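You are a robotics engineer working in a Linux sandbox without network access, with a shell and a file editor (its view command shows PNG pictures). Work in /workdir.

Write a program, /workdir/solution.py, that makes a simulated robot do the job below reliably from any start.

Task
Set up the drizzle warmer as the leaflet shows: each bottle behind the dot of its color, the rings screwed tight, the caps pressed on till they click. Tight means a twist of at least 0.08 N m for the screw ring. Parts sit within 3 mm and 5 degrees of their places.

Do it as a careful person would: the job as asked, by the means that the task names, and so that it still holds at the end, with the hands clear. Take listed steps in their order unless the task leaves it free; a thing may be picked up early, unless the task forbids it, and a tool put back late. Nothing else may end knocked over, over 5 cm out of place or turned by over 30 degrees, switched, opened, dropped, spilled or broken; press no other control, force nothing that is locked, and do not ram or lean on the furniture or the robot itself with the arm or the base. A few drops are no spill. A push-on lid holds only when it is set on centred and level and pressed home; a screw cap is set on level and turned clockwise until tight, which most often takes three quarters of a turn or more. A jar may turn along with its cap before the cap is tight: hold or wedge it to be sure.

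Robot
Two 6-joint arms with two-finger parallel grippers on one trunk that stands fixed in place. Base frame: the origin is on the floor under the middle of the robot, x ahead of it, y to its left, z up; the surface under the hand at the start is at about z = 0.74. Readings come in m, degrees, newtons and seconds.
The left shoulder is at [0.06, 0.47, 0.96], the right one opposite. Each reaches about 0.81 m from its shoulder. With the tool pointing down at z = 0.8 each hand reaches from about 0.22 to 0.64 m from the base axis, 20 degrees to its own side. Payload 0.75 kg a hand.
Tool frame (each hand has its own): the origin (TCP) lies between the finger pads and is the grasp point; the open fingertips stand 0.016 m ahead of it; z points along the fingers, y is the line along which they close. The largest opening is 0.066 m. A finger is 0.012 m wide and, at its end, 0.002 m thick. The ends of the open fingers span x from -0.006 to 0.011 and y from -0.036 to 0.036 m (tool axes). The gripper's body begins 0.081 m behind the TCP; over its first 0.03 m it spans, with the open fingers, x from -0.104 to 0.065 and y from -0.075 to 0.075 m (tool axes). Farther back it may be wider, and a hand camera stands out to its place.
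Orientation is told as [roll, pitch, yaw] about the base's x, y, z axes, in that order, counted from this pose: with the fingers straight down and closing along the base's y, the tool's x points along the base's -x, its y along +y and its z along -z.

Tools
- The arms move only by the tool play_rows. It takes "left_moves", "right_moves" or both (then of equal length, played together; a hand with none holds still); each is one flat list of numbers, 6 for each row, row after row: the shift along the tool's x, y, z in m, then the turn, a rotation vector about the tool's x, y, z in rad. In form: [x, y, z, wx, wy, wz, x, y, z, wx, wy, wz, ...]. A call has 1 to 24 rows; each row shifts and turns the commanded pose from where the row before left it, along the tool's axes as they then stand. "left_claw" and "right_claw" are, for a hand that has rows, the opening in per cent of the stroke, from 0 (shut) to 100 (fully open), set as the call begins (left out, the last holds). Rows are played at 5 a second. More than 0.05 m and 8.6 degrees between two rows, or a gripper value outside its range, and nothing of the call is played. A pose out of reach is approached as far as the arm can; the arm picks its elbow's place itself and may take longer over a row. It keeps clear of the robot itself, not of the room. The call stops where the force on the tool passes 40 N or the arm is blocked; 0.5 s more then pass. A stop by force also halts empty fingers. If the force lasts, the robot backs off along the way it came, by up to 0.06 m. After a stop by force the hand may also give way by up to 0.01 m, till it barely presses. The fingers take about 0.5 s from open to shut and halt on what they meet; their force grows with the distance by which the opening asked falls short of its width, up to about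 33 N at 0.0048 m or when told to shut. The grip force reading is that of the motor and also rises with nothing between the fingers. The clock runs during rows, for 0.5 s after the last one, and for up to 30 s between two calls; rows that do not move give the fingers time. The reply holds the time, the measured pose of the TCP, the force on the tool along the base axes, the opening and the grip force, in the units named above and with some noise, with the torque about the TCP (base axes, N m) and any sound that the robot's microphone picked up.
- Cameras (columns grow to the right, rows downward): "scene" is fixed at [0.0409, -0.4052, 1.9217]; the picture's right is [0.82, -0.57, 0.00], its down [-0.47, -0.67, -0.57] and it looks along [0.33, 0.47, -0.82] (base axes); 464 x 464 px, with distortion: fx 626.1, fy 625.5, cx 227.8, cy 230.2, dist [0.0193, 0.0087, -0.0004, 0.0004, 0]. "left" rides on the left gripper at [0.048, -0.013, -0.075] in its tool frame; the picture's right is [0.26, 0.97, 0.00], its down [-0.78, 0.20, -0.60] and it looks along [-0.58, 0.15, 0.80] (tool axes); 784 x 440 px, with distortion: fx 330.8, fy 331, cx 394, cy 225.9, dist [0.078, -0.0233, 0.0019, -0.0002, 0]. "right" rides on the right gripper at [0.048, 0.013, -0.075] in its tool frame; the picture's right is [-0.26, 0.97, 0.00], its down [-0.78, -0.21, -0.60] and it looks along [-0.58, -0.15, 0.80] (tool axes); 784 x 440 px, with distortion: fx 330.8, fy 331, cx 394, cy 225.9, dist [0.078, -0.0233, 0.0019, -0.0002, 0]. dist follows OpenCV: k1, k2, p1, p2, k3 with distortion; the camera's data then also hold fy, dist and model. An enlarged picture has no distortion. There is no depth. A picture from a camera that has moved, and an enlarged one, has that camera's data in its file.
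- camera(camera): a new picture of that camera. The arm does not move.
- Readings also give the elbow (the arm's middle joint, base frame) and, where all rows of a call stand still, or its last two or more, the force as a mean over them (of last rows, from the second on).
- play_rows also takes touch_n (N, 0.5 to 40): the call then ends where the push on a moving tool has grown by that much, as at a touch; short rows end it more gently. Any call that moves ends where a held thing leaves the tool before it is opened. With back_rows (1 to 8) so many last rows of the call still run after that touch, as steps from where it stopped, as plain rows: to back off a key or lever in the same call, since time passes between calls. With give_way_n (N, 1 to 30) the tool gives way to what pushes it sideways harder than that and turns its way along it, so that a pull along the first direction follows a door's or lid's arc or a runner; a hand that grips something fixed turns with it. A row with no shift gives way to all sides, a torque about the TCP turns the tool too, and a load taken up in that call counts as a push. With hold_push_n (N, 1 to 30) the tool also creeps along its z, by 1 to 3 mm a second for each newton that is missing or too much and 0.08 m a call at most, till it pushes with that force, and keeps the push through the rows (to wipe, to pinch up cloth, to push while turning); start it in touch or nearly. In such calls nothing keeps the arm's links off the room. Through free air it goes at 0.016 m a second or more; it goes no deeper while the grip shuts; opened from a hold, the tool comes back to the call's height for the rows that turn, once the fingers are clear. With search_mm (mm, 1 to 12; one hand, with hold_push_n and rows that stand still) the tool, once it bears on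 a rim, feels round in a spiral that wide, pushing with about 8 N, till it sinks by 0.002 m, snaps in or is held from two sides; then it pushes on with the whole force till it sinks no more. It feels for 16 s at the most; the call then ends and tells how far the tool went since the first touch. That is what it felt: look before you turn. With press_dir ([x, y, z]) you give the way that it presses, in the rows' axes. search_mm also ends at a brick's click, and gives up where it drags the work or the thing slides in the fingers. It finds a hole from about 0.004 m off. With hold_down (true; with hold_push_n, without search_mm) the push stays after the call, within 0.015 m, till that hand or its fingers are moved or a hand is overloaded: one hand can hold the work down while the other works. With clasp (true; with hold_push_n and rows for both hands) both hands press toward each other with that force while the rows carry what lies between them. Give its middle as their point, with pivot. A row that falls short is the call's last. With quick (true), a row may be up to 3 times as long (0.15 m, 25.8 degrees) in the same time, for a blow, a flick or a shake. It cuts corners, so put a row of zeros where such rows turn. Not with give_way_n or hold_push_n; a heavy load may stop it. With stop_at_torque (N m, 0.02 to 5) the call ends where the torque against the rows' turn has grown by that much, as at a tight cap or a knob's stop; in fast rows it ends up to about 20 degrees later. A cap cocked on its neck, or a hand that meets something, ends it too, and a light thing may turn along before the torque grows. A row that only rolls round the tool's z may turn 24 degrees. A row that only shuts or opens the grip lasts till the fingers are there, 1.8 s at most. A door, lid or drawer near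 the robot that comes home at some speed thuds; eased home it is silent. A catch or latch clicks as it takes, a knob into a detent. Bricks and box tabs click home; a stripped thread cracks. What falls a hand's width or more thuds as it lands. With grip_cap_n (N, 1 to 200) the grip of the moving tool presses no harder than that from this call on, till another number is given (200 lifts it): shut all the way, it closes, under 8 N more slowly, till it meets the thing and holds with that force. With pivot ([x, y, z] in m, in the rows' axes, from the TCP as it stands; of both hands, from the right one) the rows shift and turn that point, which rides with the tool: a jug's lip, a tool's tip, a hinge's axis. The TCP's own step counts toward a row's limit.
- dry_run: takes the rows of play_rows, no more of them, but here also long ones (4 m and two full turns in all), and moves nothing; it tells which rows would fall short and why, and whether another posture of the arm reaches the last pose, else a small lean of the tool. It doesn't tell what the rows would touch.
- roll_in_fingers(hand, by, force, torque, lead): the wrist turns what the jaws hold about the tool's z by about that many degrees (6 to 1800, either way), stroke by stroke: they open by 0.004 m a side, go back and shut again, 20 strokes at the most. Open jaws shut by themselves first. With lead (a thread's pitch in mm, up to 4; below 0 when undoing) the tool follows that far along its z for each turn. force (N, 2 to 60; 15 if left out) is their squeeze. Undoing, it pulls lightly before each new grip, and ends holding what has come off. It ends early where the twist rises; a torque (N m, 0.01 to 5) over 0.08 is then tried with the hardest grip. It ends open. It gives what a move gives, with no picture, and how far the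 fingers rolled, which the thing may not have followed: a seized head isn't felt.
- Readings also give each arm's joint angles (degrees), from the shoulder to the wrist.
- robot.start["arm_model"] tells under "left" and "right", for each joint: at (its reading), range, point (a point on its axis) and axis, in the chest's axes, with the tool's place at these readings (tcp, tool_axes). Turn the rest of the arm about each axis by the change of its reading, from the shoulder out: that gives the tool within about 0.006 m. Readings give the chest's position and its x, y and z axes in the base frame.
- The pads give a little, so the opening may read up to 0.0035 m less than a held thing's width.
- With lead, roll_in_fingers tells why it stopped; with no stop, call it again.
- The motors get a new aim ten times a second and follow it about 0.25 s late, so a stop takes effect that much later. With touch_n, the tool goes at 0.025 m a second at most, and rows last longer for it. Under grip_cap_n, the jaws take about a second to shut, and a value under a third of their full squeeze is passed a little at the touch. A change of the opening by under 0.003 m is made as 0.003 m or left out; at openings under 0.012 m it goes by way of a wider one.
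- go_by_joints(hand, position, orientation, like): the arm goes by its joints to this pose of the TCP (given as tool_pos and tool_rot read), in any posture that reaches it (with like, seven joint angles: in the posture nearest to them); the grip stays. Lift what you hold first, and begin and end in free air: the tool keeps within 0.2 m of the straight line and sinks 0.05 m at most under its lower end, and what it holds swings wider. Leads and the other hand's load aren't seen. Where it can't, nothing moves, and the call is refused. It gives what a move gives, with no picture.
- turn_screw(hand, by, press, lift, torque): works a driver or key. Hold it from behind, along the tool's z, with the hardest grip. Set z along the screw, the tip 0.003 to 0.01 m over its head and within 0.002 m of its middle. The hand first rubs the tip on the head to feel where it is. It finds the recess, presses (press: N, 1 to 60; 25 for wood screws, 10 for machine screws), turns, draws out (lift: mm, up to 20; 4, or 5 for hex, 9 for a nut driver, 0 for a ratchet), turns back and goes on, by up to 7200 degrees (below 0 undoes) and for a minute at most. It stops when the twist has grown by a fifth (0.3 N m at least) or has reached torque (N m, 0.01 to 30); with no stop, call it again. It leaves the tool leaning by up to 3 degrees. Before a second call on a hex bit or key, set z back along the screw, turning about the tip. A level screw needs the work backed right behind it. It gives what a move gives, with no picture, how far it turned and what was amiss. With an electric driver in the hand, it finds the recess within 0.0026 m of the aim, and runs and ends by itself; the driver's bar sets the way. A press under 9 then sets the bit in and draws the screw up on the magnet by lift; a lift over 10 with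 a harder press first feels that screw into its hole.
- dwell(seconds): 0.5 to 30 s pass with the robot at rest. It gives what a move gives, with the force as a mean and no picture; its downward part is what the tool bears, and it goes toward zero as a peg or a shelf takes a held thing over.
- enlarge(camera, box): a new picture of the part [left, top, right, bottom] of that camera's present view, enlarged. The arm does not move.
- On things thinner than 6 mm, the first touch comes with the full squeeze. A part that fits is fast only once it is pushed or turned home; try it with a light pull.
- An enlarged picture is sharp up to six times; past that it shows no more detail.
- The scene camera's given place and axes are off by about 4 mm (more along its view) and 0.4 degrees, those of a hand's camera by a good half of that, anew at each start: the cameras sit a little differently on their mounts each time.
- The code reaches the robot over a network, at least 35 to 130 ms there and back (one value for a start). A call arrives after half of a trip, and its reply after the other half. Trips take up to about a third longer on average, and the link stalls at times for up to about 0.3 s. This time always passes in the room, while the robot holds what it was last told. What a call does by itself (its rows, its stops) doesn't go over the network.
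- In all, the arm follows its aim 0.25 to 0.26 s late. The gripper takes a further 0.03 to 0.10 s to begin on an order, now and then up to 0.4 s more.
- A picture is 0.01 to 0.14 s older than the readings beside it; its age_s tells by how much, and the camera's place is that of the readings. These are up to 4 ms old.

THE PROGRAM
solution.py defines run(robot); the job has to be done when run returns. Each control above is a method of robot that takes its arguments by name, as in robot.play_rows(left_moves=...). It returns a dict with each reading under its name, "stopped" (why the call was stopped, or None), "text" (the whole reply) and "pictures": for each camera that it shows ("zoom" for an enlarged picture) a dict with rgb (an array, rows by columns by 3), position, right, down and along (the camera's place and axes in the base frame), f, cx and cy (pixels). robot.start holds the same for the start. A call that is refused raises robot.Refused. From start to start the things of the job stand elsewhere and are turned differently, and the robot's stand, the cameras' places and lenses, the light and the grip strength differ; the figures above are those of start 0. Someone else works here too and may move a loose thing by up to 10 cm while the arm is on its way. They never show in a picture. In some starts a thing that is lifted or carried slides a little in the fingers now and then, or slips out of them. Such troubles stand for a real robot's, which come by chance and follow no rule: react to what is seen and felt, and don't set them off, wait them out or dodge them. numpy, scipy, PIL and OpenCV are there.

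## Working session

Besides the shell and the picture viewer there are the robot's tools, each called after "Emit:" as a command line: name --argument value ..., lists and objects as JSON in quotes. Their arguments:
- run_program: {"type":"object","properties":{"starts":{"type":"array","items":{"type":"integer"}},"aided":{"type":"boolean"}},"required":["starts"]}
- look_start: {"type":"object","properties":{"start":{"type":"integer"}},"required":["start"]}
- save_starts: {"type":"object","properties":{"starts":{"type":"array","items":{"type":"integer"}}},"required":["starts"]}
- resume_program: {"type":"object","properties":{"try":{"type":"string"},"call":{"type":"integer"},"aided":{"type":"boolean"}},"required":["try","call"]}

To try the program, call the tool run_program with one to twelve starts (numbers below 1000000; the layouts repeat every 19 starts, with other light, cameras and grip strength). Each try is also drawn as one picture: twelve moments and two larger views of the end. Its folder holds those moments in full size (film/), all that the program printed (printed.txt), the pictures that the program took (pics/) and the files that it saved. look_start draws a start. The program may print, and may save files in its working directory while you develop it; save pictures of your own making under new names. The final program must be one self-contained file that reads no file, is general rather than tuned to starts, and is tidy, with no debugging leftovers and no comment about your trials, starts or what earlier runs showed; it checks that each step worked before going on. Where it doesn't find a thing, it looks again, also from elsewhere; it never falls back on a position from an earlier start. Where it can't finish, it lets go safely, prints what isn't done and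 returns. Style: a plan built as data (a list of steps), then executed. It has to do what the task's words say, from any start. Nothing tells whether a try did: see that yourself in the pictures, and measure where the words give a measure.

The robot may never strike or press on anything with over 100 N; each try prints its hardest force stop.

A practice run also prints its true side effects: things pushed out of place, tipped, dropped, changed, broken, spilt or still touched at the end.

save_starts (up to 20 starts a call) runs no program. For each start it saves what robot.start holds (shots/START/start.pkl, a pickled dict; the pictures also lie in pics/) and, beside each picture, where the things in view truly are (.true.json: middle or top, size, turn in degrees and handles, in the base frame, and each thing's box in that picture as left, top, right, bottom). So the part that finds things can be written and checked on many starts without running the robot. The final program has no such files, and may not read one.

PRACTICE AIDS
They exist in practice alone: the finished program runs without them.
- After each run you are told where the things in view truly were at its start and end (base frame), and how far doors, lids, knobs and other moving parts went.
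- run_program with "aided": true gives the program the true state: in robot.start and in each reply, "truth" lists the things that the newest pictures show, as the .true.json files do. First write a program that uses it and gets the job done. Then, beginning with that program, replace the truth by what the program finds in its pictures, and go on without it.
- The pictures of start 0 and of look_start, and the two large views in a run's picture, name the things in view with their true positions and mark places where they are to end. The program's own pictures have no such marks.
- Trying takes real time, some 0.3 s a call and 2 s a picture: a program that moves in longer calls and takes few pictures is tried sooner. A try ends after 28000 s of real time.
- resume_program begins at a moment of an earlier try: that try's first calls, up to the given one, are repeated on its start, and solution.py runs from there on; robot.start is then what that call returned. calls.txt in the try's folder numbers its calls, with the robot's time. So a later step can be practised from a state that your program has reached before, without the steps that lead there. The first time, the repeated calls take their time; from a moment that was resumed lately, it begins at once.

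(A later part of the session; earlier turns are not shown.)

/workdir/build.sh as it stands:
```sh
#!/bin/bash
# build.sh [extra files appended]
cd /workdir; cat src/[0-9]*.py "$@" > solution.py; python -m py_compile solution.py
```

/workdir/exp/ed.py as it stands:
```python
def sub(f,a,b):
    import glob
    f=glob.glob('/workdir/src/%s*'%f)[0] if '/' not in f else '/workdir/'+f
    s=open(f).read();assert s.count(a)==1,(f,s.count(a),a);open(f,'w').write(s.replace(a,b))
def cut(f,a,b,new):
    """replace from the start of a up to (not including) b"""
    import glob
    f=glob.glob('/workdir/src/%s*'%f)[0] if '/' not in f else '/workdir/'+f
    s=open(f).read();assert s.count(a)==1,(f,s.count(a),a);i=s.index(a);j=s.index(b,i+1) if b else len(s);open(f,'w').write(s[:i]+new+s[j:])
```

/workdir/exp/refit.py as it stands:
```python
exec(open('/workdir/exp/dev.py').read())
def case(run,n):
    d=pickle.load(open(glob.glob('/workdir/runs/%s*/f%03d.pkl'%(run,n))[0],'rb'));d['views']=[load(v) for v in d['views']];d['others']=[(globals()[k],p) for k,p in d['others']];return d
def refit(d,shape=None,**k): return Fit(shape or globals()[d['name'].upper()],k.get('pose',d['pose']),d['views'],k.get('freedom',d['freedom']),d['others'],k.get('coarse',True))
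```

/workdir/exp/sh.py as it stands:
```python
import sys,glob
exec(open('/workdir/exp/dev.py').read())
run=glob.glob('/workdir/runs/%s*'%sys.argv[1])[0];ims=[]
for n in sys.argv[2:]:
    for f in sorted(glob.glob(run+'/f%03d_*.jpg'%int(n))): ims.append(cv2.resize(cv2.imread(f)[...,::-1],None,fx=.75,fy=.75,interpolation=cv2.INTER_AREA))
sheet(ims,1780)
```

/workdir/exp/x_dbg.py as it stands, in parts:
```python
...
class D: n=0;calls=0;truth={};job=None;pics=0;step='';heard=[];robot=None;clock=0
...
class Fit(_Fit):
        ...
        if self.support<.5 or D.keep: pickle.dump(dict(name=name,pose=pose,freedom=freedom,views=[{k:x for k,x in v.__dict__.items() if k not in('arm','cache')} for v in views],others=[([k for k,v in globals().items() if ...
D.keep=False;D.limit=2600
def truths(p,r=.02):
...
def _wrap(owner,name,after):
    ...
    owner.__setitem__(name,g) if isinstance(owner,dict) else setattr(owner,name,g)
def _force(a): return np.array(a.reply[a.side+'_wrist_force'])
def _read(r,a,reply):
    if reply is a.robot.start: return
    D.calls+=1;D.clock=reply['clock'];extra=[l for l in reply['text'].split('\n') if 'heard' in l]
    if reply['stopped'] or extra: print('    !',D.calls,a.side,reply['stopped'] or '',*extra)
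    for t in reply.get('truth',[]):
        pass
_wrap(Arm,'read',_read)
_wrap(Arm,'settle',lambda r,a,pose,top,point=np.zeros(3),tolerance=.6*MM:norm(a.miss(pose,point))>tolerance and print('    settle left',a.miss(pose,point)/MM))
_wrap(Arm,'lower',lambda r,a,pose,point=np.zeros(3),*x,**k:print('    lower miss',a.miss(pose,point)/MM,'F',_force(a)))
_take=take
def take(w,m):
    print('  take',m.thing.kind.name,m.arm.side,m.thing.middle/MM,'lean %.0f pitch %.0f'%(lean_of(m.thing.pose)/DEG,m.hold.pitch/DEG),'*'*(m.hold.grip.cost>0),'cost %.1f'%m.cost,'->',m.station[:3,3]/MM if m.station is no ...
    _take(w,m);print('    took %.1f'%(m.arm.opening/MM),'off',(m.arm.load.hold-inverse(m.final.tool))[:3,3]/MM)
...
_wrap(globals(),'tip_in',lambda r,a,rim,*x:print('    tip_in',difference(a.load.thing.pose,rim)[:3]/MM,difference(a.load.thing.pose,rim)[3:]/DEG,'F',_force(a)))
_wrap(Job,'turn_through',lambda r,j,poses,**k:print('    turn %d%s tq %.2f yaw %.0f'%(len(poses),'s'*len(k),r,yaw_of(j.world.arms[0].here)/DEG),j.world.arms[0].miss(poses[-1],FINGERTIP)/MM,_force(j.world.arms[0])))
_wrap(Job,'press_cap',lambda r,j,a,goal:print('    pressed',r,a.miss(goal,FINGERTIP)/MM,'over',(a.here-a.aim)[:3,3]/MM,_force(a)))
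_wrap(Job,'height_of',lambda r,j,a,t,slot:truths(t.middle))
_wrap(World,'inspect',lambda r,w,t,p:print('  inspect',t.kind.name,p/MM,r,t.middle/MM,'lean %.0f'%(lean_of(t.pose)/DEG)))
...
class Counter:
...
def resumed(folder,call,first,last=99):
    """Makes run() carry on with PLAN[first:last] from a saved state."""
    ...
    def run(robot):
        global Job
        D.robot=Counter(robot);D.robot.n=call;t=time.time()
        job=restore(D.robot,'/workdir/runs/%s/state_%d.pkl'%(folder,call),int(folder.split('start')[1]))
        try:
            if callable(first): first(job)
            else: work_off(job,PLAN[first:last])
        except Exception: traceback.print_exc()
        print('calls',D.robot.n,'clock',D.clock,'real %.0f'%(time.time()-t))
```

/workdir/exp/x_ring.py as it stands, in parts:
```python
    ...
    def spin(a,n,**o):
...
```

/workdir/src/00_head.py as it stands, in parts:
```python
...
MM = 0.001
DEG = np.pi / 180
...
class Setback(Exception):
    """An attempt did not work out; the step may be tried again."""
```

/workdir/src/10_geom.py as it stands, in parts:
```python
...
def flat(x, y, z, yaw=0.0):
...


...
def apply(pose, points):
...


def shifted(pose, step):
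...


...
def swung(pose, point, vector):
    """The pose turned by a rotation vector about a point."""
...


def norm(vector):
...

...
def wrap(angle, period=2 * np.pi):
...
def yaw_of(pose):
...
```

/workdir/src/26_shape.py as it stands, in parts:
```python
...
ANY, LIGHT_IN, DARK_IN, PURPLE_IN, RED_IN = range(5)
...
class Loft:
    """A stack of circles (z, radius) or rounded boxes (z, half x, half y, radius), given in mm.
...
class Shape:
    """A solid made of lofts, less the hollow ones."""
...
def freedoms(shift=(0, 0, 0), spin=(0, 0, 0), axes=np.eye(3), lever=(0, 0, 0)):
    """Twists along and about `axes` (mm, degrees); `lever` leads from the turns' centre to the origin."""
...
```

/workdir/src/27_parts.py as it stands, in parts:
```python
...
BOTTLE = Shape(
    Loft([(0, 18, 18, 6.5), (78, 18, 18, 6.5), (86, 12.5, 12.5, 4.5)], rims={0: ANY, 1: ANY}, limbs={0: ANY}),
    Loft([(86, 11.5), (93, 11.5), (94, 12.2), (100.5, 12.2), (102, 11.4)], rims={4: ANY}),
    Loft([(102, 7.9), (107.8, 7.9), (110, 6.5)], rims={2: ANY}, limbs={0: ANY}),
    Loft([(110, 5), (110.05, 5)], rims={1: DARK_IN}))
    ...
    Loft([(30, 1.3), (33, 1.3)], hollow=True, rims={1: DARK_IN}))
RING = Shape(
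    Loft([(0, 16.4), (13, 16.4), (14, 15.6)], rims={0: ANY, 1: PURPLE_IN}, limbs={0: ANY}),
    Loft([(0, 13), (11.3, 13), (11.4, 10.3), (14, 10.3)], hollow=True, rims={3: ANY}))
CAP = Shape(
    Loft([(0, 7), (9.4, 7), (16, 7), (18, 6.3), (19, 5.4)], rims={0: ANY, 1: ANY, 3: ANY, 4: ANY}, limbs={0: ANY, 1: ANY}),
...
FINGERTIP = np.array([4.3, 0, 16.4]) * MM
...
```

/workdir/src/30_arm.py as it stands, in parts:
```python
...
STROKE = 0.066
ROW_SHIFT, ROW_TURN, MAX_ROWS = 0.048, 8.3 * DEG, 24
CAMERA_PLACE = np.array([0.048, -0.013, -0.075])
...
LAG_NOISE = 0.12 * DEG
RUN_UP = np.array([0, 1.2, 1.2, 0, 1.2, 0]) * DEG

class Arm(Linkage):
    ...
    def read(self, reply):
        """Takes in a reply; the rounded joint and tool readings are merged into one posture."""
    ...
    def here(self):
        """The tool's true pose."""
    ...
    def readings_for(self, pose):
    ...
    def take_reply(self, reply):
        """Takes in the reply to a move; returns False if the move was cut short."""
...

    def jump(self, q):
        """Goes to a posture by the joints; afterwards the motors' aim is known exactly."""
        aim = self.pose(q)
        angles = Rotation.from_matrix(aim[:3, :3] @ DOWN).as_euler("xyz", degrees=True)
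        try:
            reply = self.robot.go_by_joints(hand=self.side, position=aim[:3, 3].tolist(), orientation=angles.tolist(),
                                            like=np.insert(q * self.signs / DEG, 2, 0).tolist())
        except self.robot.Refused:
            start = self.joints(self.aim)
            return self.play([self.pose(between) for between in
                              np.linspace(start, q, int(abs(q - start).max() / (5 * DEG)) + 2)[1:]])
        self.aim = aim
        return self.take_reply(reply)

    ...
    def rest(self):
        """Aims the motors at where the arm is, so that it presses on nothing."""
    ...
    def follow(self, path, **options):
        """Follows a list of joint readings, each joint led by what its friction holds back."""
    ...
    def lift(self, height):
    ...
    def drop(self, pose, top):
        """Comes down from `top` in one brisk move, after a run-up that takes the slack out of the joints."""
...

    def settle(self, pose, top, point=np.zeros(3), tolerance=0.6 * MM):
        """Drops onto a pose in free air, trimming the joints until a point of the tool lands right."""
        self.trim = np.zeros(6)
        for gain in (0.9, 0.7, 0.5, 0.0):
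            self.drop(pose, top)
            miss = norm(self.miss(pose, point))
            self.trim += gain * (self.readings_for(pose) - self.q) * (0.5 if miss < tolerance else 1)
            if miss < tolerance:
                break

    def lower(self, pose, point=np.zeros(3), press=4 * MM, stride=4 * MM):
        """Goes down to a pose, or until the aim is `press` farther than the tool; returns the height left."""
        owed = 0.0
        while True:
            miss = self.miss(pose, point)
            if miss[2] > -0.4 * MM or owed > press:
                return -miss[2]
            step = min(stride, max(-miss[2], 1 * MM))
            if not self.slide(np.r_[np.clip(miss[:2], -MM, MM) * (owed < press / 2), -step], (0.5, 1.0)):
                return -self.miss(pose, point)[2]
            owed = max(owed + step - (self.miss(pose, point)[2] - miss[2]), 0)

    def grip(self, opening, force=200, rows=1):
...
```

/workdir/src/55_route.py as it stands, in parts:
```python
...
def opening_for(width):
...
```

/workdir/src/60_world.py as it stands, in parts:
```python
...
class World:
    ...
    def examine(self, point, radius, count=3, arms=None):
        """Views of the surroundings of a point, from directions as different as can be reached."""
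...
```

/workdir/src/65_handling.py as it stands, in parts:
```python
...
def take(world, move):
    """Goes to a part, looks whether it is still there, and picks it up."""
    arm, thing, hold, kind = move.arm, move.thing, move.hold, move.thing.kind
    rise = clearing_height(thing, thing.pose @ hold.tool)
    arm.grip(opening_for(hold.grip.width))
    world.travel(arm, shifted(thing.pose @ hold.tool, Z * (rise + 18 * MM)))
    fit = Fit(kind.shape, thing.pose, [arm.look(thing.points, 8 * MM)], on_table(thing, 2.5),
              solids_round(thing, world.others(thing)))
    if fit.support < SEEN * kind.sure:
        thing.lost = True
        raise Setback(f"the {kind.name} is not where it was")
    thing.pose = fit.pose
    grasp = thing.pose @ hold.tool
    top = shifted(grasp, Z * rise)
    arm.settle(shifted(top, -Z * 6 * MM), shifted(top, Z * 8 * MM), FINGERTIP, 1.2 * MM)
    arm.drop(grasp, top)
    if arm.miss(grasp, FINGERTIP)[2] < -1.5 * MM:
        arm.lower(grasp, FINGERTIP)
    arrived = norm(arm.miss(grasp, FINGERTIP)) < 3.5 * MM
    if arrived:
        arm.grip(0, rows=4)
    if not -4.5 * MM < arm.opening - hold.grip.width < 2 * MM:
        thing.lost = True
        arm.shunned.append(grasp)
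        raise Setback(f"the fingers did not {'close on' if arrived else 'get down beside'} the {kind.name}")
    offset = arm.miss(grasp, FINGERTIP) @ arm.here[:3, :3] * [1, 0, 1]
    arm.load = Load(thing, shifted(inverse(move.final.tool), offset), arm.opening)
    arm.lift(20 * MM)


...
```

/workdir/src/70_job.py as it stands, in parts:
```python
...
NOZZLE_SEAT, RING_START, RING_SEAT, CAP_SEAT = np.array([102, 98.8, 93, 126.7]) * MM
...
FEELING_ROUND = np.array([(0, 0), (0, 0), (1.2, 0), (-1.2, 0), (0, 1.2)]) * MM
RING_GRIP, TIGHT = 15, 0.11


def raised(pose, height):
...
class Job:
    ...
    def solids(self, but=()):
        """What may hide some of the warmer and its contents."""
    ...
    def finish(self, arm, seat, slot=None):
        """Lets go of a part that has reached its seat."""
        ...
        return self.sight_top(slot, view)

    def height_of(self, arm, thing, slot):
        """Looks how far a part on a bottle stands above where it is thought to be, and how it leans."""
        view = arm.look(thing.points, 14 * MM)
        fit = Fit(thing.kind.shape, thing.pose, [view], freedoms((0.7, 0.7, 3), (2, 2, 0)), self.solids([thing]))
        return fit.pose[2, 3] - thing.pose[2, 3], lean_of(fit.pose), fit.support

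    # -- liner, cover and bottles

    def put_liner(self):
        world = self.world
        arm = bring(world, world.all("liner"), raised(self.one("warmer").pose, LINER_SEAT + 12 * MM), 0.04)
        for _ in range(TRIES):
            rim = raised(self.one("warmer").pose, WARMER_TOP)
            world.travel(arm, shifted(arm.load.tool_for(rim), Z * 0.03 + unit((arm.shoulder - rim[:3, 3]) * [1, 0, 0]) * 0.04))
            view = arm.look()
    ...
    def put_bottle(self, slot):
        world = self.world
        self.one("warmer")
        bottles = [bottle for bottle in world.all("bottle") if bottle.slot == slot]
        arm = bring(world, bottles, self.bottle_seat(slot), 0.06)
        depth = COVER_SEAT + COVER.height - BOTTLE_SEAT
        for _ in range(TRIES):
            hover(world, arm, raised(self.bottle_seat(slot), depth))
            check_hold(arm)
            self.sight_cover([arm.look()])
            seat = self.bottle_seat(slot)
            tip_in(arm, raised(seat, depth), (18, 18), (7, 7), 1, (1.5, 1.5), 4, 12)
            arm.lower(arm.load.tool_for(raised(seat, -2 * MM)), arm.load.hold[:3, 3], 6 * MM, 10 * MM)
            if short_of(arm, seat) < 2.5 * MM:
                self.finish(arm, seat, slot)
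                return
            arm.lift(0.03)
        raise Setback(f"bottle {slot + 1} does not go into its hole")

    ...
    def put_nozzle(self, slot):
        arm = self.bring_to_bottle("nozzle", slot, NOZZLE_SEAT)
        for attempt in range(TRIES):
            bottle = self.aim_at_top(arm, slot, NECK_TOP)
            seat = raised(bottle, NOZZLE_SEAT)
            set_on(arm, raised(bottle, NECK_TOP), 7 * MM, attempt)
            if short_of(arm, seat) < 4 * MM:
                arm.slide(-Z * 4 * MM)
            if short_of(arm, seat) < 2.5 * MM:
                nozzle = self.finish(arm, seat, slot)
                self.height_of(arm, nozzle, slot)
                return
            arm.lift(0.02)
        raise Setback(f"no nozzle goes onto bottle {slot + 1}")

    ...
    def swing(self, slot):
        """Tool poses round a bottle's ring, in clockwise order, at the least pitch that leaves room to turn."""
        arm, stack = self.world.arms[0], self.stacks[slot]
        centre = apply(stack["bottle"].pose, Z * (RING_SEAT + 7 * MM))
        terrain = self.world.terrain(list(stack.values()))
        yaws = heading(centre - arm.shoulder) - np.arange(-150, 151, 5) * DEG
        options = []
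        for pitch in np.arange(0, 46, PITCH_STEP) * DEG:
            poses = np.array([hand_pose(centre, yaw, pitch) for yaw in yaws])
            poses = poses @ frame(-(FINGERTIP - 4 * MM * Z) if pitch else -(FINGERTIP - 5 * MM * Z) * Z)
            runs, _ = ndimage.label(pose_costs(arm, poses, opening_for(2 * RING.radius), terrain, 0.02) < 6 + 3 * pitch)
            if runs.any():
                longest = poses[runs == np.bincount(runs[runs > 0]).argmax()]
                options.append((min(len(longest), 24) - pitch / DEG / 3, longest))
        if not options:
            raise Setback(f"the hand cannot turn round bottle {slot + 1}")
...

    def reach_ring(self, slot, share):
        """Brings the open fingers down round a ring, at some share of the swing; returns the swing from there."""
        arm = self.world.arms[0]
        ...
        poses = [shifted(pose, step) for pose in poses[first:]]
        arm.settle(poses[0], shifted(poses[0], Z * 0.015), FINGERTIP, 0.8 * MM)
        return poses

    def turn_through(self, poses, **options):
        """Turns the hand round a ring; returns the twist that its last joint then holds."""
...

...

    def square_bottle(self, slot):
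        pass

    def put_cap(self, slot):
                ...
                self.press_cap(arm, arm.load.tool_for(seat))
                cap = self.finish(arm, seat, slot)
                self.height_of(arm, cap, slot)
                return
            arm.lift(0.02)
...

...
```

View /workdir/tmp/m1.png

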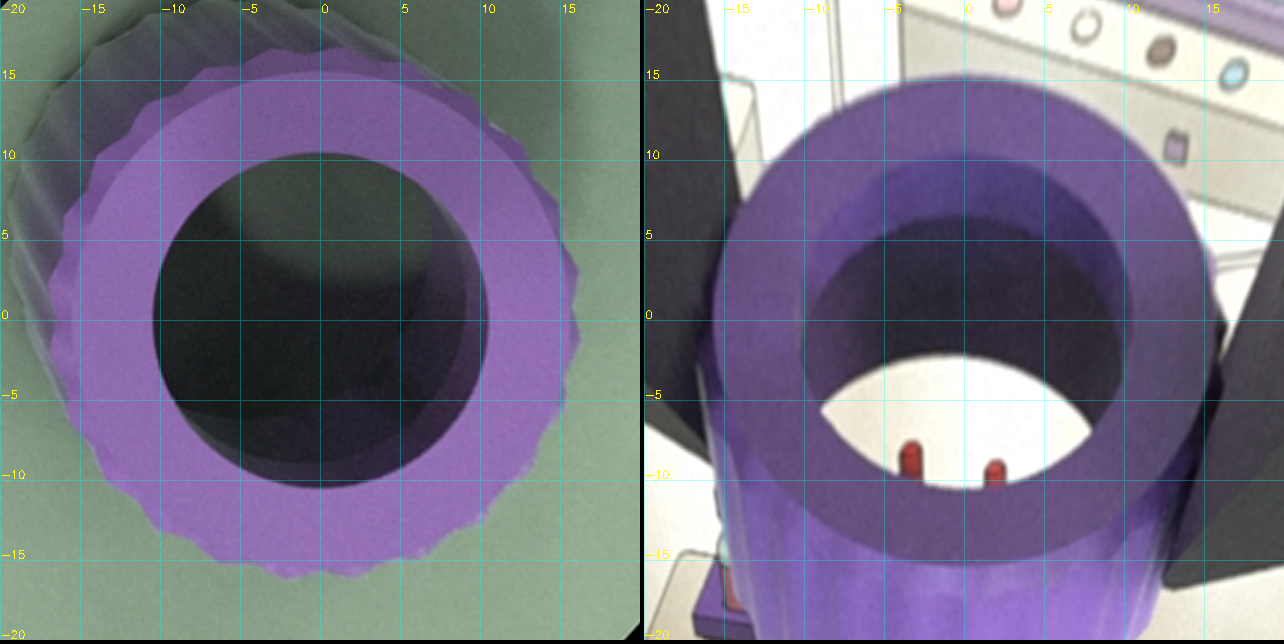

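```bash
cd /workdir && python - <<'E'
exec(open('exp/ed.py').read())
cut('27','RING = Shape(','CAP = Shape(','''RING = Shape(
    Loft([(0, 16.6), (13, 16.6), (14, 15.5)], rims={0: ANY, 1: ANY}, limbs={0: ANY}),
    Loft([(0, 13), (11.3, 13), (11.4, 10.5), (14, 10.5)], hollow=True, rims={3: ANY}))
''')
sub('30','ROW_SHIFT, ROW_TURN, MAX_ROWS = 0.048, 8.3 * DEG, 24','ROW_SHIFT, ROW_TURN, ROW_SPIN, MAX_ROWS = 0.048, 8.3 * DEG, 23 * DEG, 24')
sub('30','''    def jump(self, q):''','''    def spin(self, angle, step=ROW_SPIN, **options):
        """Turns the tool about its own z axis; returns False if the call was cut short."""
        rows = int(abs(angle) / step) + 1
        self.aim = self.aim @ flat(0, 0, 0, angle)
        moves = [0, 0, 0, 0, 0, float(angle) / rows] * rows
        return self.take_reply(self.robot.play_rows(**{f"{self.side}_moves": moves}, **options))

    def jump(self, q):''')
cut('30','    def settle(self','    def lower(','''    def settle(self, pose, top, point=np.zeros(3), tolerance=0.6 * MM, afresh=True):
        """Drops onto a pose in free air, trimming the joints until a point of the tool lands right."""
        if afresh:
            self.trim = np.zeros(6)
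        for gain in (0.9, 0.7, 0.5, 0.0):
            self.drop(pose, top)
            miss = self.miss(pose, point)
            if not afresh and miss[2] < -BLOCKED:
                break
            self.trim += gain * (self.readings_for(pose) - self.q) * (0.5 if norm(miss) < tolerance else 1)
            if norm(miss) < tolerance:
                break

''')
sub('30','RUN_UP = ','BLOCKED = 4 * MM\nRUN_UP = ')
sub('65','''    arm.drop(grasp, top)
    if arm.miss''','''    arm.settle(grasp, top, FINGERTIP, 1.8 * MM, afresh=False)
    if arm.miss''')
cut('70','    def height_of(','    # -- liner','''    def look_over(self, slot):
        """Looks at a bottle from three sides, and notes where it and the parts on it are."""
        world, stack = self.world, self.stacks[slot]
        bottle = stack["bottle"]
        views = world.examine(apply(bottle.pose, Z * RING_SEAT), 0.055, 3, world.arms[:1])
        fits = {"bottle": Fit(BOTTLE, bottle.pose, views, freedoms((1.5, 1.5, 1), (0.5, 0.5, 4)), self.solids([bottle]))}
        for name, thing in list(stack.items())[1:]:
            fits[name] = Fit(thing.kind.shape, thing.pose, views, freedoms((1.5, 1.5, 3), (2, 2, 0)), self.solids([thing]))
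        return fits

''')
sub('70','''                nozzle = self.finish(arm, seat, slot)
                self.height_of(arm, nozzle, slot)
''','''                self.finish(arm, seat, slot)
                self.look_over(slot)
''')
sub('70','''                cap = self.finish(arm, seat, slot)
                self.height_of(arm, cap, slot)
''','''                self.finish(arm, seat, slot)
                self.look_over(slot)
''')
sub('70','''        arm.settle(poses[0], shifted(poses[0], Z * 0.015), FINGERTIP, 0.8 * MM)
''','''        arm.settle(poses[0], shifted(poses[0], Z * 0.015), FINGERTIP, 0.8 * MM)
        arm.rest()
''')
cut('70','    def turn_through(','    def square_bottle','''    def turn_through(self, poses, step=ROW_SPIN, **options):
        """Turns the hand round a ring; returns the twist that it then holds."""
        arm = self.world.arms[0]
        if poses[0][2, 2] < -0.999:
            arm.spin(sum(wrap(yaw_of(a) - yaw_of(b)) for a, b in zip([arm.aim, *poses], poses)), step, **options)
        else:
            arm.follow([arm.readings_for(pose) for pose in poses], **options)
        return abs(np.array(arm.reply[f"{arm.side}_wrist_torque"]) @ arm.here[:3, 2])

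    def screw_ring(self, slot):
        """Turns the ring stroke by stroke until it resists, and looks whether it has run down its thread."""
        arm, ring = self.world.arms[0], self.stacks[slot]["ring"]
        poses = self.reach_ring(slot, 0)
        idle, turned, tight = self.turn_through(poses[1:3], 5 * DEG), 0.0, False
        at = 2
        while not tight and turned < 1800 * DEG:
            arm.grip(0, RING_GRIP, rows=6)
            if abs(arm.opening - 2 * RING.radius) > 4 * MM:
                raise Setback(f"the fingers did not close on the ring of bottle {slot + 1}")
            while at < len(poses) - 1 and not tight:
                before, brisk = yaw_of(arm.here), turned < 750 * DEG
                twist = self.turn_through(poses[at + 1:at + (31 if brisk else 21)], (15 if brisk else 5.5) * DEG,
                                          stop_at_torque=TIGHT + 0.02)
                turned += wrap(before - yaw_of(arm.here))
                at = int(np.argmin([abs(wrap(yaw_of(pose) - yaw_of(arm.here))) for pose in poses]))
                tight = twist > idle + TIGHT
            if tight:
                self.turn_through([swung(arm.here, ring.middle, Z * 7 * DEG)], 2.5 * DEG)
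            arm.rest()
            arm.grip(opening_for(2 * RING.radius), rows=2)
            if not tight:
                self.turn_through(poses[at::-1])
                at = 0
        arm.lift(0.065)
        ring.pose = raised(self.stacks[slot]["bottle"].pose, RING_SEAT)
        self.look_over(slot)
        if not tight:
            raise Setback(f"the ring of bottle {slot + 1} does not come tight")

''')
sub('exp/x_dbg.py',"_wrap(Job,'height_of',lambda r,j,a,t,slot:truths(t.middle))","_wrap(Job,'look_over',lambda r,j,slot:truths(j.stacks[slot]['bottle'].middle))")
cut('exp/x_dbg.py',"_wrap(Arm,'settle'","_wrap(Arm,'lower'","""_wrap(Arm,'settle',lambda r,a,pose,top,point=np.zeros(3),tolerance=.6*MM,afresh=True:norm(a.miss(pose,point))>tolerance and print('    settle left',a.miss(pose,point)/MM))
_wrap(Arm,'drop',lambda r,a,pose,top:norm(a.miss(pose,FINGERTIP))>2.5*MM and print('    drop miss',a.miss(pose,FINGERTIP)/MM,'q',a.q/DEG,'dq',(a.readings_for(pose)-a.q)/DEG))
""")
sub('exp/x_dbg.py',"lambda r,j,poses,**k:print('    turn %d%s","lambda r,j,poses,*s,**k:print('    turn %d%s")
sub('exp/x_dbg.py',"'seat','call',D.calls)","'seat','call',D.robot.n)")
sub('exp/x_dbg.py',"print('    !',D.calls,","print('    !',D.robot.n,")
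sub('exp/x_dbg.py',"""    for t in reply.get('truth',[]):
        pass
""","")
E
cat > exp/x_r.py <<'E'
ATTEMPTS=2;D.keep=True
resumed('031_start10',508,12)
E
./build.sh exp/x_dbg.py exp/x_r.py
```

```text
(no output)
```

Emit:
resume_program --try "031_start10" --call 508 --aided true

```text
start 10: the program ran to its end; ended at 2198 s after 2093 calls; force stops 0; side effects: ww ring1 is still touched; picture: runs/034_start10/film.png
truly, at the start (base frame, m): drizzle warmer middle [0.506, 0.204, 0.765], turned -97.0 degrees; warmer liner middle [0.385, 0.156, 0.763], turned -91.0 degrees; warmer cover middle [0.272, 0.163, 0.746], turned -96.0 degrees; pink candy bottle middle [0.394, 0.387, 0.795], turned -83.0 degrees; piping nozzle middle [0.543, 0.015, 0.756], turned -164.0 degrees; white candy bottle middle [0.385, 0.326, 0.795], turned -104.0 degrees; piping nozzle middle [0.464, -0.212, 0.756], turned -166.0 degrees; chocolate bottle middle [0.476, 0.496, 0.795], turned -85.0 degrees; piping nozzle middle [0.331, -0.027, 0.756], turned 95.0 degrees; blue candy bottle middle [0.322, 0.479, 0.795], turned 30.0 degrees; piping nozzle middle [0.395, -0.033, 0.756], turned 66.0 degrees; candy thermometer middle [0.295, 0.345, 0.749], turned 170.0 degrees; screw ring middle [0.261, -0.107, 0.747], turned -89.0 degrees; tip cap middle [0.397, -0.222, 0.749], turned -99.0 degrees; screw ring middle [0.337, -0.095, 0.747], turned -96.0 degrees; tip cap middle [0.414, -0.106, 0.749], turned -102.0 degrees
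truly, at the end (base frame, m): drizzle warmer middle [0.506, 0.205, 0.765], turned -97.0 degrees; warmer liner middle [0.52, 0.202, 0.779], turned -97.0 degrees; warmer cover middle [0.52, 0.202, 0.8], turned -97.0 degrees; pink candy bottle middle [0.531, 0.285, 0.817], turned -104.0 degrees; piping nozzle middle [0.51, 0.117, 0.878], turned -95.0 degrees; white candy bottle middle [0.523, 0.23, 0.815], turned -97.0 degrees; piping nozzle middle [0.517, 0.173, 0.878], turned -134.0 degrees; chocolate bottle middle [0.517, 0.174, 0.815], turned -97.0 degrees; piping nozzle middle [0.531, 0.285, 0.881], turned 135.0 degrees; blue candy bottle middle [0.51, 0.118, 0.815], turned -9.0 degrees; piping nozzle middle [0.524, 0.229, 0.878], turned 90.0 degrees; screw ring middle [0.261, -0.107, 0.747], turned -89.0 degrees; tip cap middle [0.397, -0.222, 0.749], turned -99.0 degrees; screw ring middle [0.531, 0.285, 0.867], turned 13.0 degrees; tip cap middle [0.414, -0.106, 0.749], turned -102.0 degrees; tip cap middle [0.343, -0.159, 0.749], turned -81.0 degrees
 [-0.6 -0.6 -0.8] [ 0.1 -0.6 -0.7]
    turn 1s tq 0.02 yaw 12 [-0.6 -0.6 -0.8] [ 0.5  0.2  0.3]
    turn 1s tq 0.01 yaw 12 [-0.6 -0.6 -0.8] [-0.2  0.8  0.4]
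    turn 1s tq 0.04 yaw 12 [-0.6 -0.6 -0.8] [ 0.1 -0.2 -0.1]
    turn 1s tq 0.01 yaw 12 [-0.6 -0.6 -0.8] [ 0.3 -0.1  0.6]
    turn 1s tq 0.01 yaw 12 [-0.6 -0.6 -0.8] [ 0.3  0.0 -0.8]
    turn 1s tq 0.01 yaw 12 [-0.6 -0.6 -0.8] [ 0.4 -0.1  0.4]
    turn 1s tq 0.03 yaw 12 [-0.6 -0.6 -0.8] [-0.4  0.2 -0.2]
    turn 1s tq 0.01 yaw 12 [-0.6 -0.6 -0.8] [-1.7  0.6  0.2]
    turn 1s tq 0.02 yaw 12 [-0.6 -0.6 -0.8] [ 0.6  0.4  0.6]
    turn 1s tq 0.02 yaw 12 [-0.6 -0.6 -0.8] [-0.4  0.6  0.6]
    turn 1s tq 0.02 yaw 12 [-0.6 -0.6 -0.8] [-0.7  0.5 -0.4]
    turn 1s tq 0.02 yaw 12 [-0.6 -0.6 -0.8] [ 0.3  0.7  0.4]
    turn 1s tq 0.01 yaw 12 [-0.6 -0.6 -0.8] [-1.0  0.2  0.2]
    turn 1s tq 0.01 yaw 12 [-0.6 -0.6 -0.8] [ 0.0  0.3  0.3]
    turn 1s tq 0.02 yaw 12 [-0.6 -0.6 -0.8] [ 0.1  0.2  0.5]
Traceback (most recent call last):
  File "solution.py", line 2533, in run
    else: work_off(job,PLAN[first:last])
          ~~~~~~~~^^^^^^^^^^^^^^^^^^^^^^
  File "solution.py", line 2420, in work_off
    if step in undone and attempt(job, step):
                          ~~~~~~~^^^^^^^^^^^
  File "solution.py", line 2491, in attempt
    return _attempt(job,step)
  File "solution.py", line 2401, in attempt
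    step.action(job, *step.arguments)
    ~~~~~~~~~~~^^^^^^^^^^^^^^^^^^^^^^
  File "solution.py", line 2237, in put_ring
    self.screw_ring(slot)
    ~~~~~~~~~~~~~~~^^^^^^
  File "solution.py", line 2306, in screw_ring
    twist = self.turn_through(poses[at + 1:at + (31 if brisk else 21)], (15 if brisk else 5.5) * DEG,
  File "solution.py", line 2461, in g
    r=f(*a,**k);after(r,*a,**k);return r
  File "solution.py", line 2289, in turn_through
    arm.spin(sum(wrap(yaw_of(a) - yaw_of(b)) for a, b in zip([arm.aim, *poses], poses)), step, **options)
    ~~~~~~~~^^^^^^^^^^^^^^^^^^^^^^^^^^^^^^^^^^^^^^^^^^^^^^^^^^^^^^^^^^^^^^^^^^^^^^^^^^^^^^^^^^^^^^^^^^^^^
  File "solution.py", line 815, in spin
    return self.take_reply(self.robot.play_rows(**{f"{self.side}_moves": moves}, **options))
                           ~~~~~~~~~~~~~~~~~~~~^^^^^^^^^^^^^^^^^^^^^^^^^^^^^^^^^^^^^^^^^^^^
  File "solution.py", line 2501, in g
    if s.n>D.limit: raise KeyError('call limit')
                    ^^^^^^^^^^^^^^^^^^^^^^^^^^^^
KeyError: 'call limit'
calls 2601 clock 2197.6 real 3957
```

```bash
cd /workdir && head -22 runs/034_start10/printed.txt
```

```text
== 12 ring screwed tight on bottle 1 call 508 t 0
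  take ring left [337.4 -94.3 747.0] lean 0 pitch 15  cost 2.0 -> seat call 508
    f42 take ring sup 0.74 sh 1.00 d [-0.3  0.7  0.1] [ 0.0  0.0  0.0]
    drop miss [ 0.0 -2.2  2.3] q [-64.9  61.0  46.6   2.7  56.9  -2.8] dq [-0.0 -0.2  0.1 -0.1 -0.4 -0.2]
    drop miss [-0.8  1.4 -3.0] q [-64.9  61.7  46.9   2.4  54.9  -3.2] dq [-0.0  0.3 -0.2  0.1  0.4  0.1]
    took 31.7 off [-0.4  0.0 -0.8]
    f43 check_hold ring sup 0.72 sh 0.85 d [ 0.5  0.1 -0.4] [-0.2 -0.8  0.0]
    f44 sight_top nozzle sup 0.61 sh 0.83 d [-0.0  0.1  0.1] [ 0.0  0.0  0.0]
    settle left [-0.2  0.6 -0.0]
    set_on [ -0.1  -0.5 -27.9] F [ 1.7  0.2  4.5]
    lower miss [-1.8  1.0 -0.9] F [ 0.5 -1.1 10.4]
    f45 sight_top spout sup 0.66 sh 0.69 d [ 0.8 -0.6  0.0] [ 0.0  0.0  0.0]
    turn 2 tq 0.02 yaw -58 [-0.2 -0.6  0.5] [-5.2  1.5 -3.1]
    turn 30s tq 0.06 yaw 152 [ 0.7 -0.5  0.4] [ 0.4  0.0  0.3]
    turn 29s tq 0.07 yaw 12 [-0.1 -0.9  0.6] [-0.8  0.1  0.4]
    turn 1s tq 0.09 yaw 12 [-0.2 -1.1  0.6] [-0.9  0.9 -0.1]
    turn 1s tq 0.06 yaw 12 [-0.2 -1.0  0.5] [-1.6 -0.1  0.7]
    turn 1s tq 0.09 yaw 12 [-0.2 -1.0  0.5] [-1.4  0.7 -0.5]
    turn 1s tq 0.04 yaw 12 [-0.3 -1.0  0.4] [-1.8 -0.2  0.5]
    turn 1s tq 0.05 yaw 12 [-0.3 -1.0  0.4] [-1.4  0.2  0.2]
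    turn 1s tq 0.07 yaw 12 [-0.3 -1.0  0.4] [-0.9  1.0  0.3]
    turn 1s tq 0.07 yaw 12 [-0.3 -1.0  0.3] [-0.2  0.2 -0.5]
```

```bash
cd /workdir && grep -h -i -E "torque|twist" runs/02[5-7]*/printed.txt | cut -c1-400 | head -12; grep -h -i "heard" runs/027*/printed.txt | cut -c1-600 | head -3; sed -n 540,560p runs/034_start10/calls.txt | tr '\n' ';'
```

```text
[ 3.81 -0.36 -8.41] [7.2, -1.1, 17.6] [550. 364. 896.] -39/0 [548. 364. 815.] -86/1 [' heard: snap']
540 565.4 s go_by_joints;541 566.2 s go_by_joints;542 567.0 s go_by_joints;543 567.8 s go_by_joints;544 568.6 s go_by_joints;545 569.5 s go_by_joints;546 570.3 s go_by_joints;547 571.2 s go_by_joints;548 572.1 s play_rows;549 573.1 s play_rows;550 574.1 s play_rows;551 575.1 s play_rows;552 576.1 s play_rows;553 577.0 s play_rows;554 578.0 s play_rows;555 578.8 s go_by_joints;556 580.2 s play_rows;557 581.6 s play_rows;558 582.3 s play_rows;559 583.6 s play_rows;560 586.3 s go_by_joints;
```

```bash
cd /workdir && tail -12 runs/026*/printed.txt | cut -c1-250; sed -n 560,580p runs/034_start10/calls.txt | tr '\n' ';'; grep -n "stop_at_torque" -B2 -A6 runs/026*/solution.py | tail -30 | cut -c1-260
```

```text
   settle [-0.12 -1.05  0.76]
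   settle [-0.51  0.48 -0.55]
   settle [0.68 0.35 0.26]
   settle [-0.02  0.25  0.55]
0.032 12.3 [ -11.23   34.15   75.37   -2.78   70.91 -140.19] [0.43 0.05 1.36 0.03 0.01 0.02]
-101 0.38 0.05 [-0.47 -0.76 -1.65] [547. 364. 861.] 170/0 [547. 364. 815.] -97/0 []
-61 0.47 0.05 [-0.56 -0.56 -1.85] [548. 364. 861.] 130/1 [548. 364. 815.] -97/1 []
-21 0.21 -0.01 [-0.27 -0.17 -2.04] [549. 364. 861.] 90/1 [548. 364. 815.] -97/1 []
19 0.46 0.03 [-0.77  0.35 -2.25] [548. 363. 861.] 50/1 [548. 364. 815.] -97/1 []
59 0.56 0.04 [-0.45  0.93 -2.62] [548. 363. 861.] 10/1 [548. 364. 815.] -97/1 []
99 0.55 0.03 [-0.16  1.33 -2.82] [547. 364. 860.] -30/0 [548. 364. 815.] -97/0 []
138 1.88 0.28 [-0.29  1.45 -2.95] [546. 364. 860.] -66/1 [546. 364. 815.] -98/1 []
560 586.3 s go_by_joints;561 586.3 s enlarge;562 587.3 s go_by_joints;563 588.1 s go_by_joints;564 588.9 s go_by_joints;565 589.8 s go_by_joints;566 590.6 s go_by_joints;567 591.4 s go_by_joints;568 592.2 s go_by_joints;569 593.2 s play_rows;570 595.7 s play_rows;571 598.6 s play_rows;572 601.2 s play_rows;573 602.0 s play_rows;574 602.8 s play_rows;575 603.5 s play_rows;576 604.3 s play_rows;577 605.1 s play_rows;578 605.9 s play_rows;579 606.7 s play_rows;580 607.5 s play_rows;
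```

```bash
cd /workdir && python - <<'E'
exec(open('exp/ed.py').read())
sub('70','zip([arm.aim, *poses], poses)), step, **options)','zip([arm.here, *poses], poses)), step, **options)')
cut('70','''        idle, turned, tight = self.turn_through(poses[1:3]''','''        arm.lift(0.065)''','''        idle, turned, tight = self.turn_through(poses[1:2], 3 * DEG), 0.0, False
        while not tight and turned < MOST_TURNING:
            arm.grip(0, RING_GRIP, rows=6)
            if abs(arm.opening - 2 * RING.radius) > 4 * MM:
                raise Setback(f"the fingers did not close on the ring of bottle {slot + 1}")
            for part in np.array_split(np.array(poses[2:]), -(-len(poses) // 22)):
                step = 15 * DEG if turned < LOOSE_TURNING else 5.5 * DEG
                tight = self.turn_through(part, step, stop_at_torque=TIGHT + 0.02) > idle + TIGHT
                turned += len(part) * SWING_STEP
                if tight:
                    self.turn_through([swung(arm.here, ring.middle, Z * 7 * DEG)], 2.5 * DEG)
                    break
            arm.rest()
            arm.grip(opening_for(2 * RING.radius), rows=2)
            if not tight:
                self.turn_through(poses[-2:0:-1])
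''')
sub('70','RING_GRIP, TIGHT = 15, 0.11\n','RING_GRIP, TIGHT = 15, 0.11\nSWING_STEP, LOOSE_TURNING, MOST_TURNING = np.array([5, 750, 1800]) * DEG\n')
sub('70','np.arange(-150, 151, 5) * DEG','np.arange(-30, 31) * SWING_STEP')
sub('exp/x_dbg.py',"_force(j.world.arms[0])))\n","_force(j.world.arms[0]),_note(j.world.arms[0])))\n")
sub('exp/x_dbg.py',"def _force(a)","""def _note(a): return [l[:200] for l in a.reply['text'].split('\\n') if not l.strip().startswith(('left_','right_','chest','clock'))]
def _force(a)""")
sub('exp/x_dbg.py',"D.robot=Counter(robot);D.robot.n=call;","D.robot=Counter(robot);D.robot.n=call;D.limit=call+D.more;")
sub('exp/x_dbg.py',"D.keep=False;D.limit=2600","D.keep=False;D.limit=1900;D.more=900")
E
cat > exp/x_r.py <<'E'
ATTEMPTS=1;D.keep=True;D.more=450
resumed('031_start10',508,12,16)
E
./build.sh exp/x_dbg.py exp/x_r.py
```

```text
(no output)
```

Emit:
resume_program --try "031_start10" --call 508 --aided true

```text
start 10: the program ran to its end; ended at 655 s after 83 calls; force stops 0; side effects: ww ring1 is still touched; picture: runs/035_start10/film.png
truly, at the start (base frame, m): drizzle warmer middle [0.506, 0.204, 0.765], turned -97.0 degrees; warmer liner middle [0.385, 0.156, 0.763], turned -91.0 degrees; warmer cover middle [0.272, 0.163, 0.746], turned -96.0 degrees; pink candy bottle middle [0.394, 0.387, 0.795], turned -83.0 degrees; piping nozzle middle [0.543, 0.015, 0.756], turned -164.0 degrees; white candy bottle middle [0.385, 0.326, 0.795], turned -104.0 degrees; piping nozzle middle [0.464, -0.212, 0.756], turned -166.0 degrees; chocolate bottle middle [0.476, 0.496, 0.795], turned -85.0 degrees; piping nozzle middle [0.331, -0.027, 0.756], turned 95.0 degrees; blue candy bottle middle [0.322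, 0.479, 0.795], turned 30.0 degrees; piping nozzle middle [0.395, -0.033, 0.756], turned 66.0 degrees; candy thermometer middle [0.295, 0.345, 0.749], turned 170.0 degrees; screw ring middle [0.261, -0.107, 0.747], turned -89.0 degrees; tip cap middle [0.397, -0.222, 0.749], turned -99.0 degrees; screw ring middle [0.337, -0.095, 0.747], turned -96.0 degrees; tip cap middle [0.414, -0.106, 0.749], turned -102.0 degrees
truly, at the end (base frame, m): drizzle warmer middle [0.506, 0.205, 0.765], turned -97.0 degrees; warmer liner middle [0.519, 0.203, 0.779], turned -97.0 degrees; warmer cover middle [0.519, 0.203, 0.8], turned -98.0 degrees; pink candy bottle middle [0.531, 0.286, 0.815], turned -103.0 degrees; piping nozzle middle [0.509, 0.118, 0.878], turned -95.0 degrees; white candy bottle middle [0.523, 0.23, 0.815], turned -97.0 degrees; piping nozzle middle [0.517, 0.174, 0.878], turned -134.0 degrees; chocolate bottle middle [0.516, 0.174, 0.815], turned -98.0 degrees; piping nozzle middle [0.53, 0.286, 0.879], turned 134.0 degrees; blue candy bottle middle [0.509, 0.119, 0.815], turned -9.0 degrees; piping nozzle middle [0.523, 0.23, 0.878], turned 90.0 degrees; screw ring middle [0.261, -0.107, 0.747], turned -89.0 degrees; tip cap middle [0.397, -0.222, 0.749], turned -99.0 degrees; screw ring middle [0.531, 0.286, 0.86], turned -89.0 degrees; tip cap middle [0.414, -0.106, 0.749], turned -102.0 degrees; tip cap middle [0.343, -0.159, 0.749], turned -81.0 degrees
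urn 19s tq 0.01 yaw 74 [ 2.0 -5.2 -0.3] [ 3.9 -2.1 -0.3] ["left joints allow a turn about the tool's z of: [80.0, -260.0]", 'stopped in row 7 (left hand): the torque grew by the amount asked; the commanded pose is now the measured one']
    turn 59 tq 0.03 yaw -57 [-1.8 -1.2 -0.6] [ 6.4 -2.8  0.5] ["left joints allow a turn about the tool's z of: [310.0, -30.0]"]
    ! 590 left stopped in row 6 (left hand): the torque grew by the amount asked; the commanded pose is now the measured one
    turn 20s tq 0.01 yaw -77 [-6.1  0.2 -0.3] [ 3.9 -1.7  1.1] ["left joints allow a turn about the tool's z of: [290.0, -50.0]", 'stopped in row 6 (left hand): the torque grew by the amount asked; the commanded pose is now the measured one']
    REFUSED play_rows moves must be a list of 6 to 144 entries
Traceback (most recent call last):
  File "solution.py", line 2531, in run
    else: work_off(job,PLAN[first:last])
          ~~~~~~~~^^^^^^^^^^^^^^^^^^^^^^
  File "solution.py", line 2417, in work_off
    if step in undone and attempt(job, step):
                          ~~~~~~~^^^^^^^^^^^
  File "solution.py", line 2489, in attempt
    return _attempt(job,step)
  File "solution.py", line 2398, in attempt
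    step.action(job, *step.arguments)
    ~~~~~~~~~~~^^^^^^^^^^^^^^^^^^^^^^
  File "solution.py", line 2238, in put_ring
    self.screw_ring(slot)
    ~~~~~~~~~~~~~~~^^^^^^
  File "solution.py", line 2306, in screw_ring
    tight = self.turn_through(part, step, stop_at_torque=TIGHT + 0.02) > idle + TIGHT
            ~~~~~~~~~~~~~~~~~^^^^^^^^^^^^^^^^^^^^^^^^^^^^^^^^^^^^^^^^^
  File "solution.py", line 2458, in g
    r=f(*a,**k);after(r,*a,**k);return r
  File "solution.py", line 2290, in turn_through
    arm.spin(sum(wrap(yaw_of(a) - yaw_of(b)) for a, b in zip([arm.here, *poses], poses)), step, **options)
    ~~~~~~~~^^^^^^^^^^^^^^^^^^^^^^^^^^^^^^^^^^^^^^^^^^^^^^^^^^^^^^^^^^^^^^^^^^^^^^^^^^^^^^^^^^^^^^^^^^^^^^
  File "solution.py", line 815, in spin
    return self.take_reply(self.robot.play_rows(**{f"{self.side}_moves": moves}, **options))
                           ~~~~~~~~~~~~~~~~~~~~^^^^^^^^^^^^^^^^^^^^^^^^^^^^^^^^^^^^^^^^^^^^
  File "solution.py", line 2496, in g
    try: r=f(**a)
           ~^^^^^
Refused: moves must be a list of 6 to 144 entries
calls 591 clock 654.8 real 155
```

```bash
cd /workdir && sed -n 8,60p runs/035_start10/printed.txt | sed -E 's/\["left joints.*//; s/\(left hand\): the torque grew.*/TQ/' | cut -c1-150
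```

```text
    set_on [ -0.2   0.4 -27.9] F [ 1.3  0.5  4.2]
    lower miss [-1.3  0.6 -1.3] F [-0.4 -0.9  9.7]
    f45 sight_top spout sup 0.69 sh 0.67 d [-0.2 -0.5  0.0] [ 0.0  0.0  0.0]
    turn 1 tq 0.01 yaw -56 [-0.1  0.1 -0.6] [-5.8  1.2 -3.3] 
    turn 20s tq 0.02 yaw -156 [-0.3  0.1 -0.6] [ 8.8 -3.0 -0.1] 
    turn 20s tq 0.04 yaw 104 [-0.3 -0.9 -0.7] [ 1.4 -0.3 -0.8] 
    turn 19s tq 0.05 yaw 9 [-0.7 -0.3 -0.2] [ 5.7 -2.3 -0.2] 
    turn 59 tq 0.00 yaw -57 [-0.6 -0.4 -0.5] [ 0.0 -0.4 -1.8] 
    turn 20s tq 0.07 yaw -156 [-0.8  0.2 -0.5] [ 5.6 -3.2 -0.1] 
    turn 20s tq 0.08 yaw 104 [-0.4 -0.1 -0.2] [-2.1  0.0  0.0] 
    turn 19s tq 0.06 yaw 9 [-0.3 -0.7  0.1] [ 1.4 -1.4  0.3] 
    turn 59 tq 0.01 yaw -57 [-1.2 -0.2  0.2] [ 3.3 -0.9 -0.8] 
    turn 20s tq 0.03 yaw -156 [-0.4 -0.4  0.4] [ 1.5 -1.6 -1.1] 
    turn 20s tq 0.05 yaw 104 [-0.5 -0.6 -0.8] [-0.7  1.1 -0.1] 
    turn 19s tq 0.03 yaw 8 [-0.4 -1.1 -0.1] [-1.5  1.1 -0.8] 
    turn 59 tq 0.01 yaw -57 [-0.9 -0.5 -0.2] [ 7.6 -2.8 -0.6] 
    turn 20s tq 0.01 yaw -156 [-0.2 -0.4 -0.4] [-2.0  1.6 -0.2] 
    turn 20s tq 0.01 yaw 104 [-0.6 -1.2 -0.4] [ 4.0 -2.2 -0.3] 
    ! 585 left stopped in row 7 TQ
    turn 19s tq 0.01 yaw 74 [ 2.0 -5.2 -0.3] [ 3.9 -2.1 -0.3] 
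    turn 59 tq 0.03 yaw -57 [-1.8 -1.2 -0.6] [ 6.4 -2.8  0.5] 
    ! 590 left stopped in row 6 TQ
    turn 20s tq 0.01 yaw -77 [-6.1  0.2 -0.3] [ 3.9 -1.7  1.1] 
    REFUSED play_rows moves must be a list of 6 to 144 entries
Traceback (most recent call last):
  File "solution.py", line 2531, in run
    else: work_off(job,PLAN[first:last])
          ~~~~~~~~^^^^^^^^^^^^^^^^^^^^^^
  File "solution.py", line 2417, in work_off
    if step in undone and attempt(job, step):
                          ~~~~~~~^^^^^^^^^^^
  File "solution.py", line 2489, in attempt
    return _attempt(job,step)
  File "solution.py", line 2398, in attempt
    step.action(job, *step.arguments)
    ~~~~~~~~~~~^^^^^^^^^^^^^^^^^^^^^^
  File "solution.py", line 2238, in put_ring
    self.screw_ring(slot)
    ~~~~~~~~~~~~~~~^^^^^^
  File "solution.py", line 2306, in screw_ring
    tight = self.turn_through(part, step, stop_at_torque=TIGHT + 0.02) > idle + TIGHT
            ~~~~~~~~~~~~~~~~~^^^^^^^^^^^^^^^^^^^^^^^^^^^^^^^^^^^^^^^^^
  File "solution.py", line 2458, in g
    r=f(*a,**k);after(r,*a,**k);return r
  File "solution.py", line 2290, in turn_through
    arm.spin(sum(wrap(yaw_of(a) - yaw_of(b)) for a, b in zip([arm.here, *poses], poses)), step, **options)
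    ~~~~~~~~^^^^^^^^^^^^^^^^^^^^^^^^^^^^^^^^^^^^^^^^^^^^^^^^^^^^^^^^^^^^^^^^^^^^^^^^^^^^^^^^^^^^^^^^^^^^^^
  File "solution.py", line 815, in spin
    return self.take_reply(self.robot.play_rows(**{f"{self.side}_moves": moves}, **options))
                           ~~~~~~~~~~~~~~~~~~~~^^^^^^^^^^^^^^^^^^^^^^^^^^^^^^^^^^^^^^^^^^^^
  File "solution.py", line 2496, in g
    try: r=f(**a)
           ~^^^^^
```

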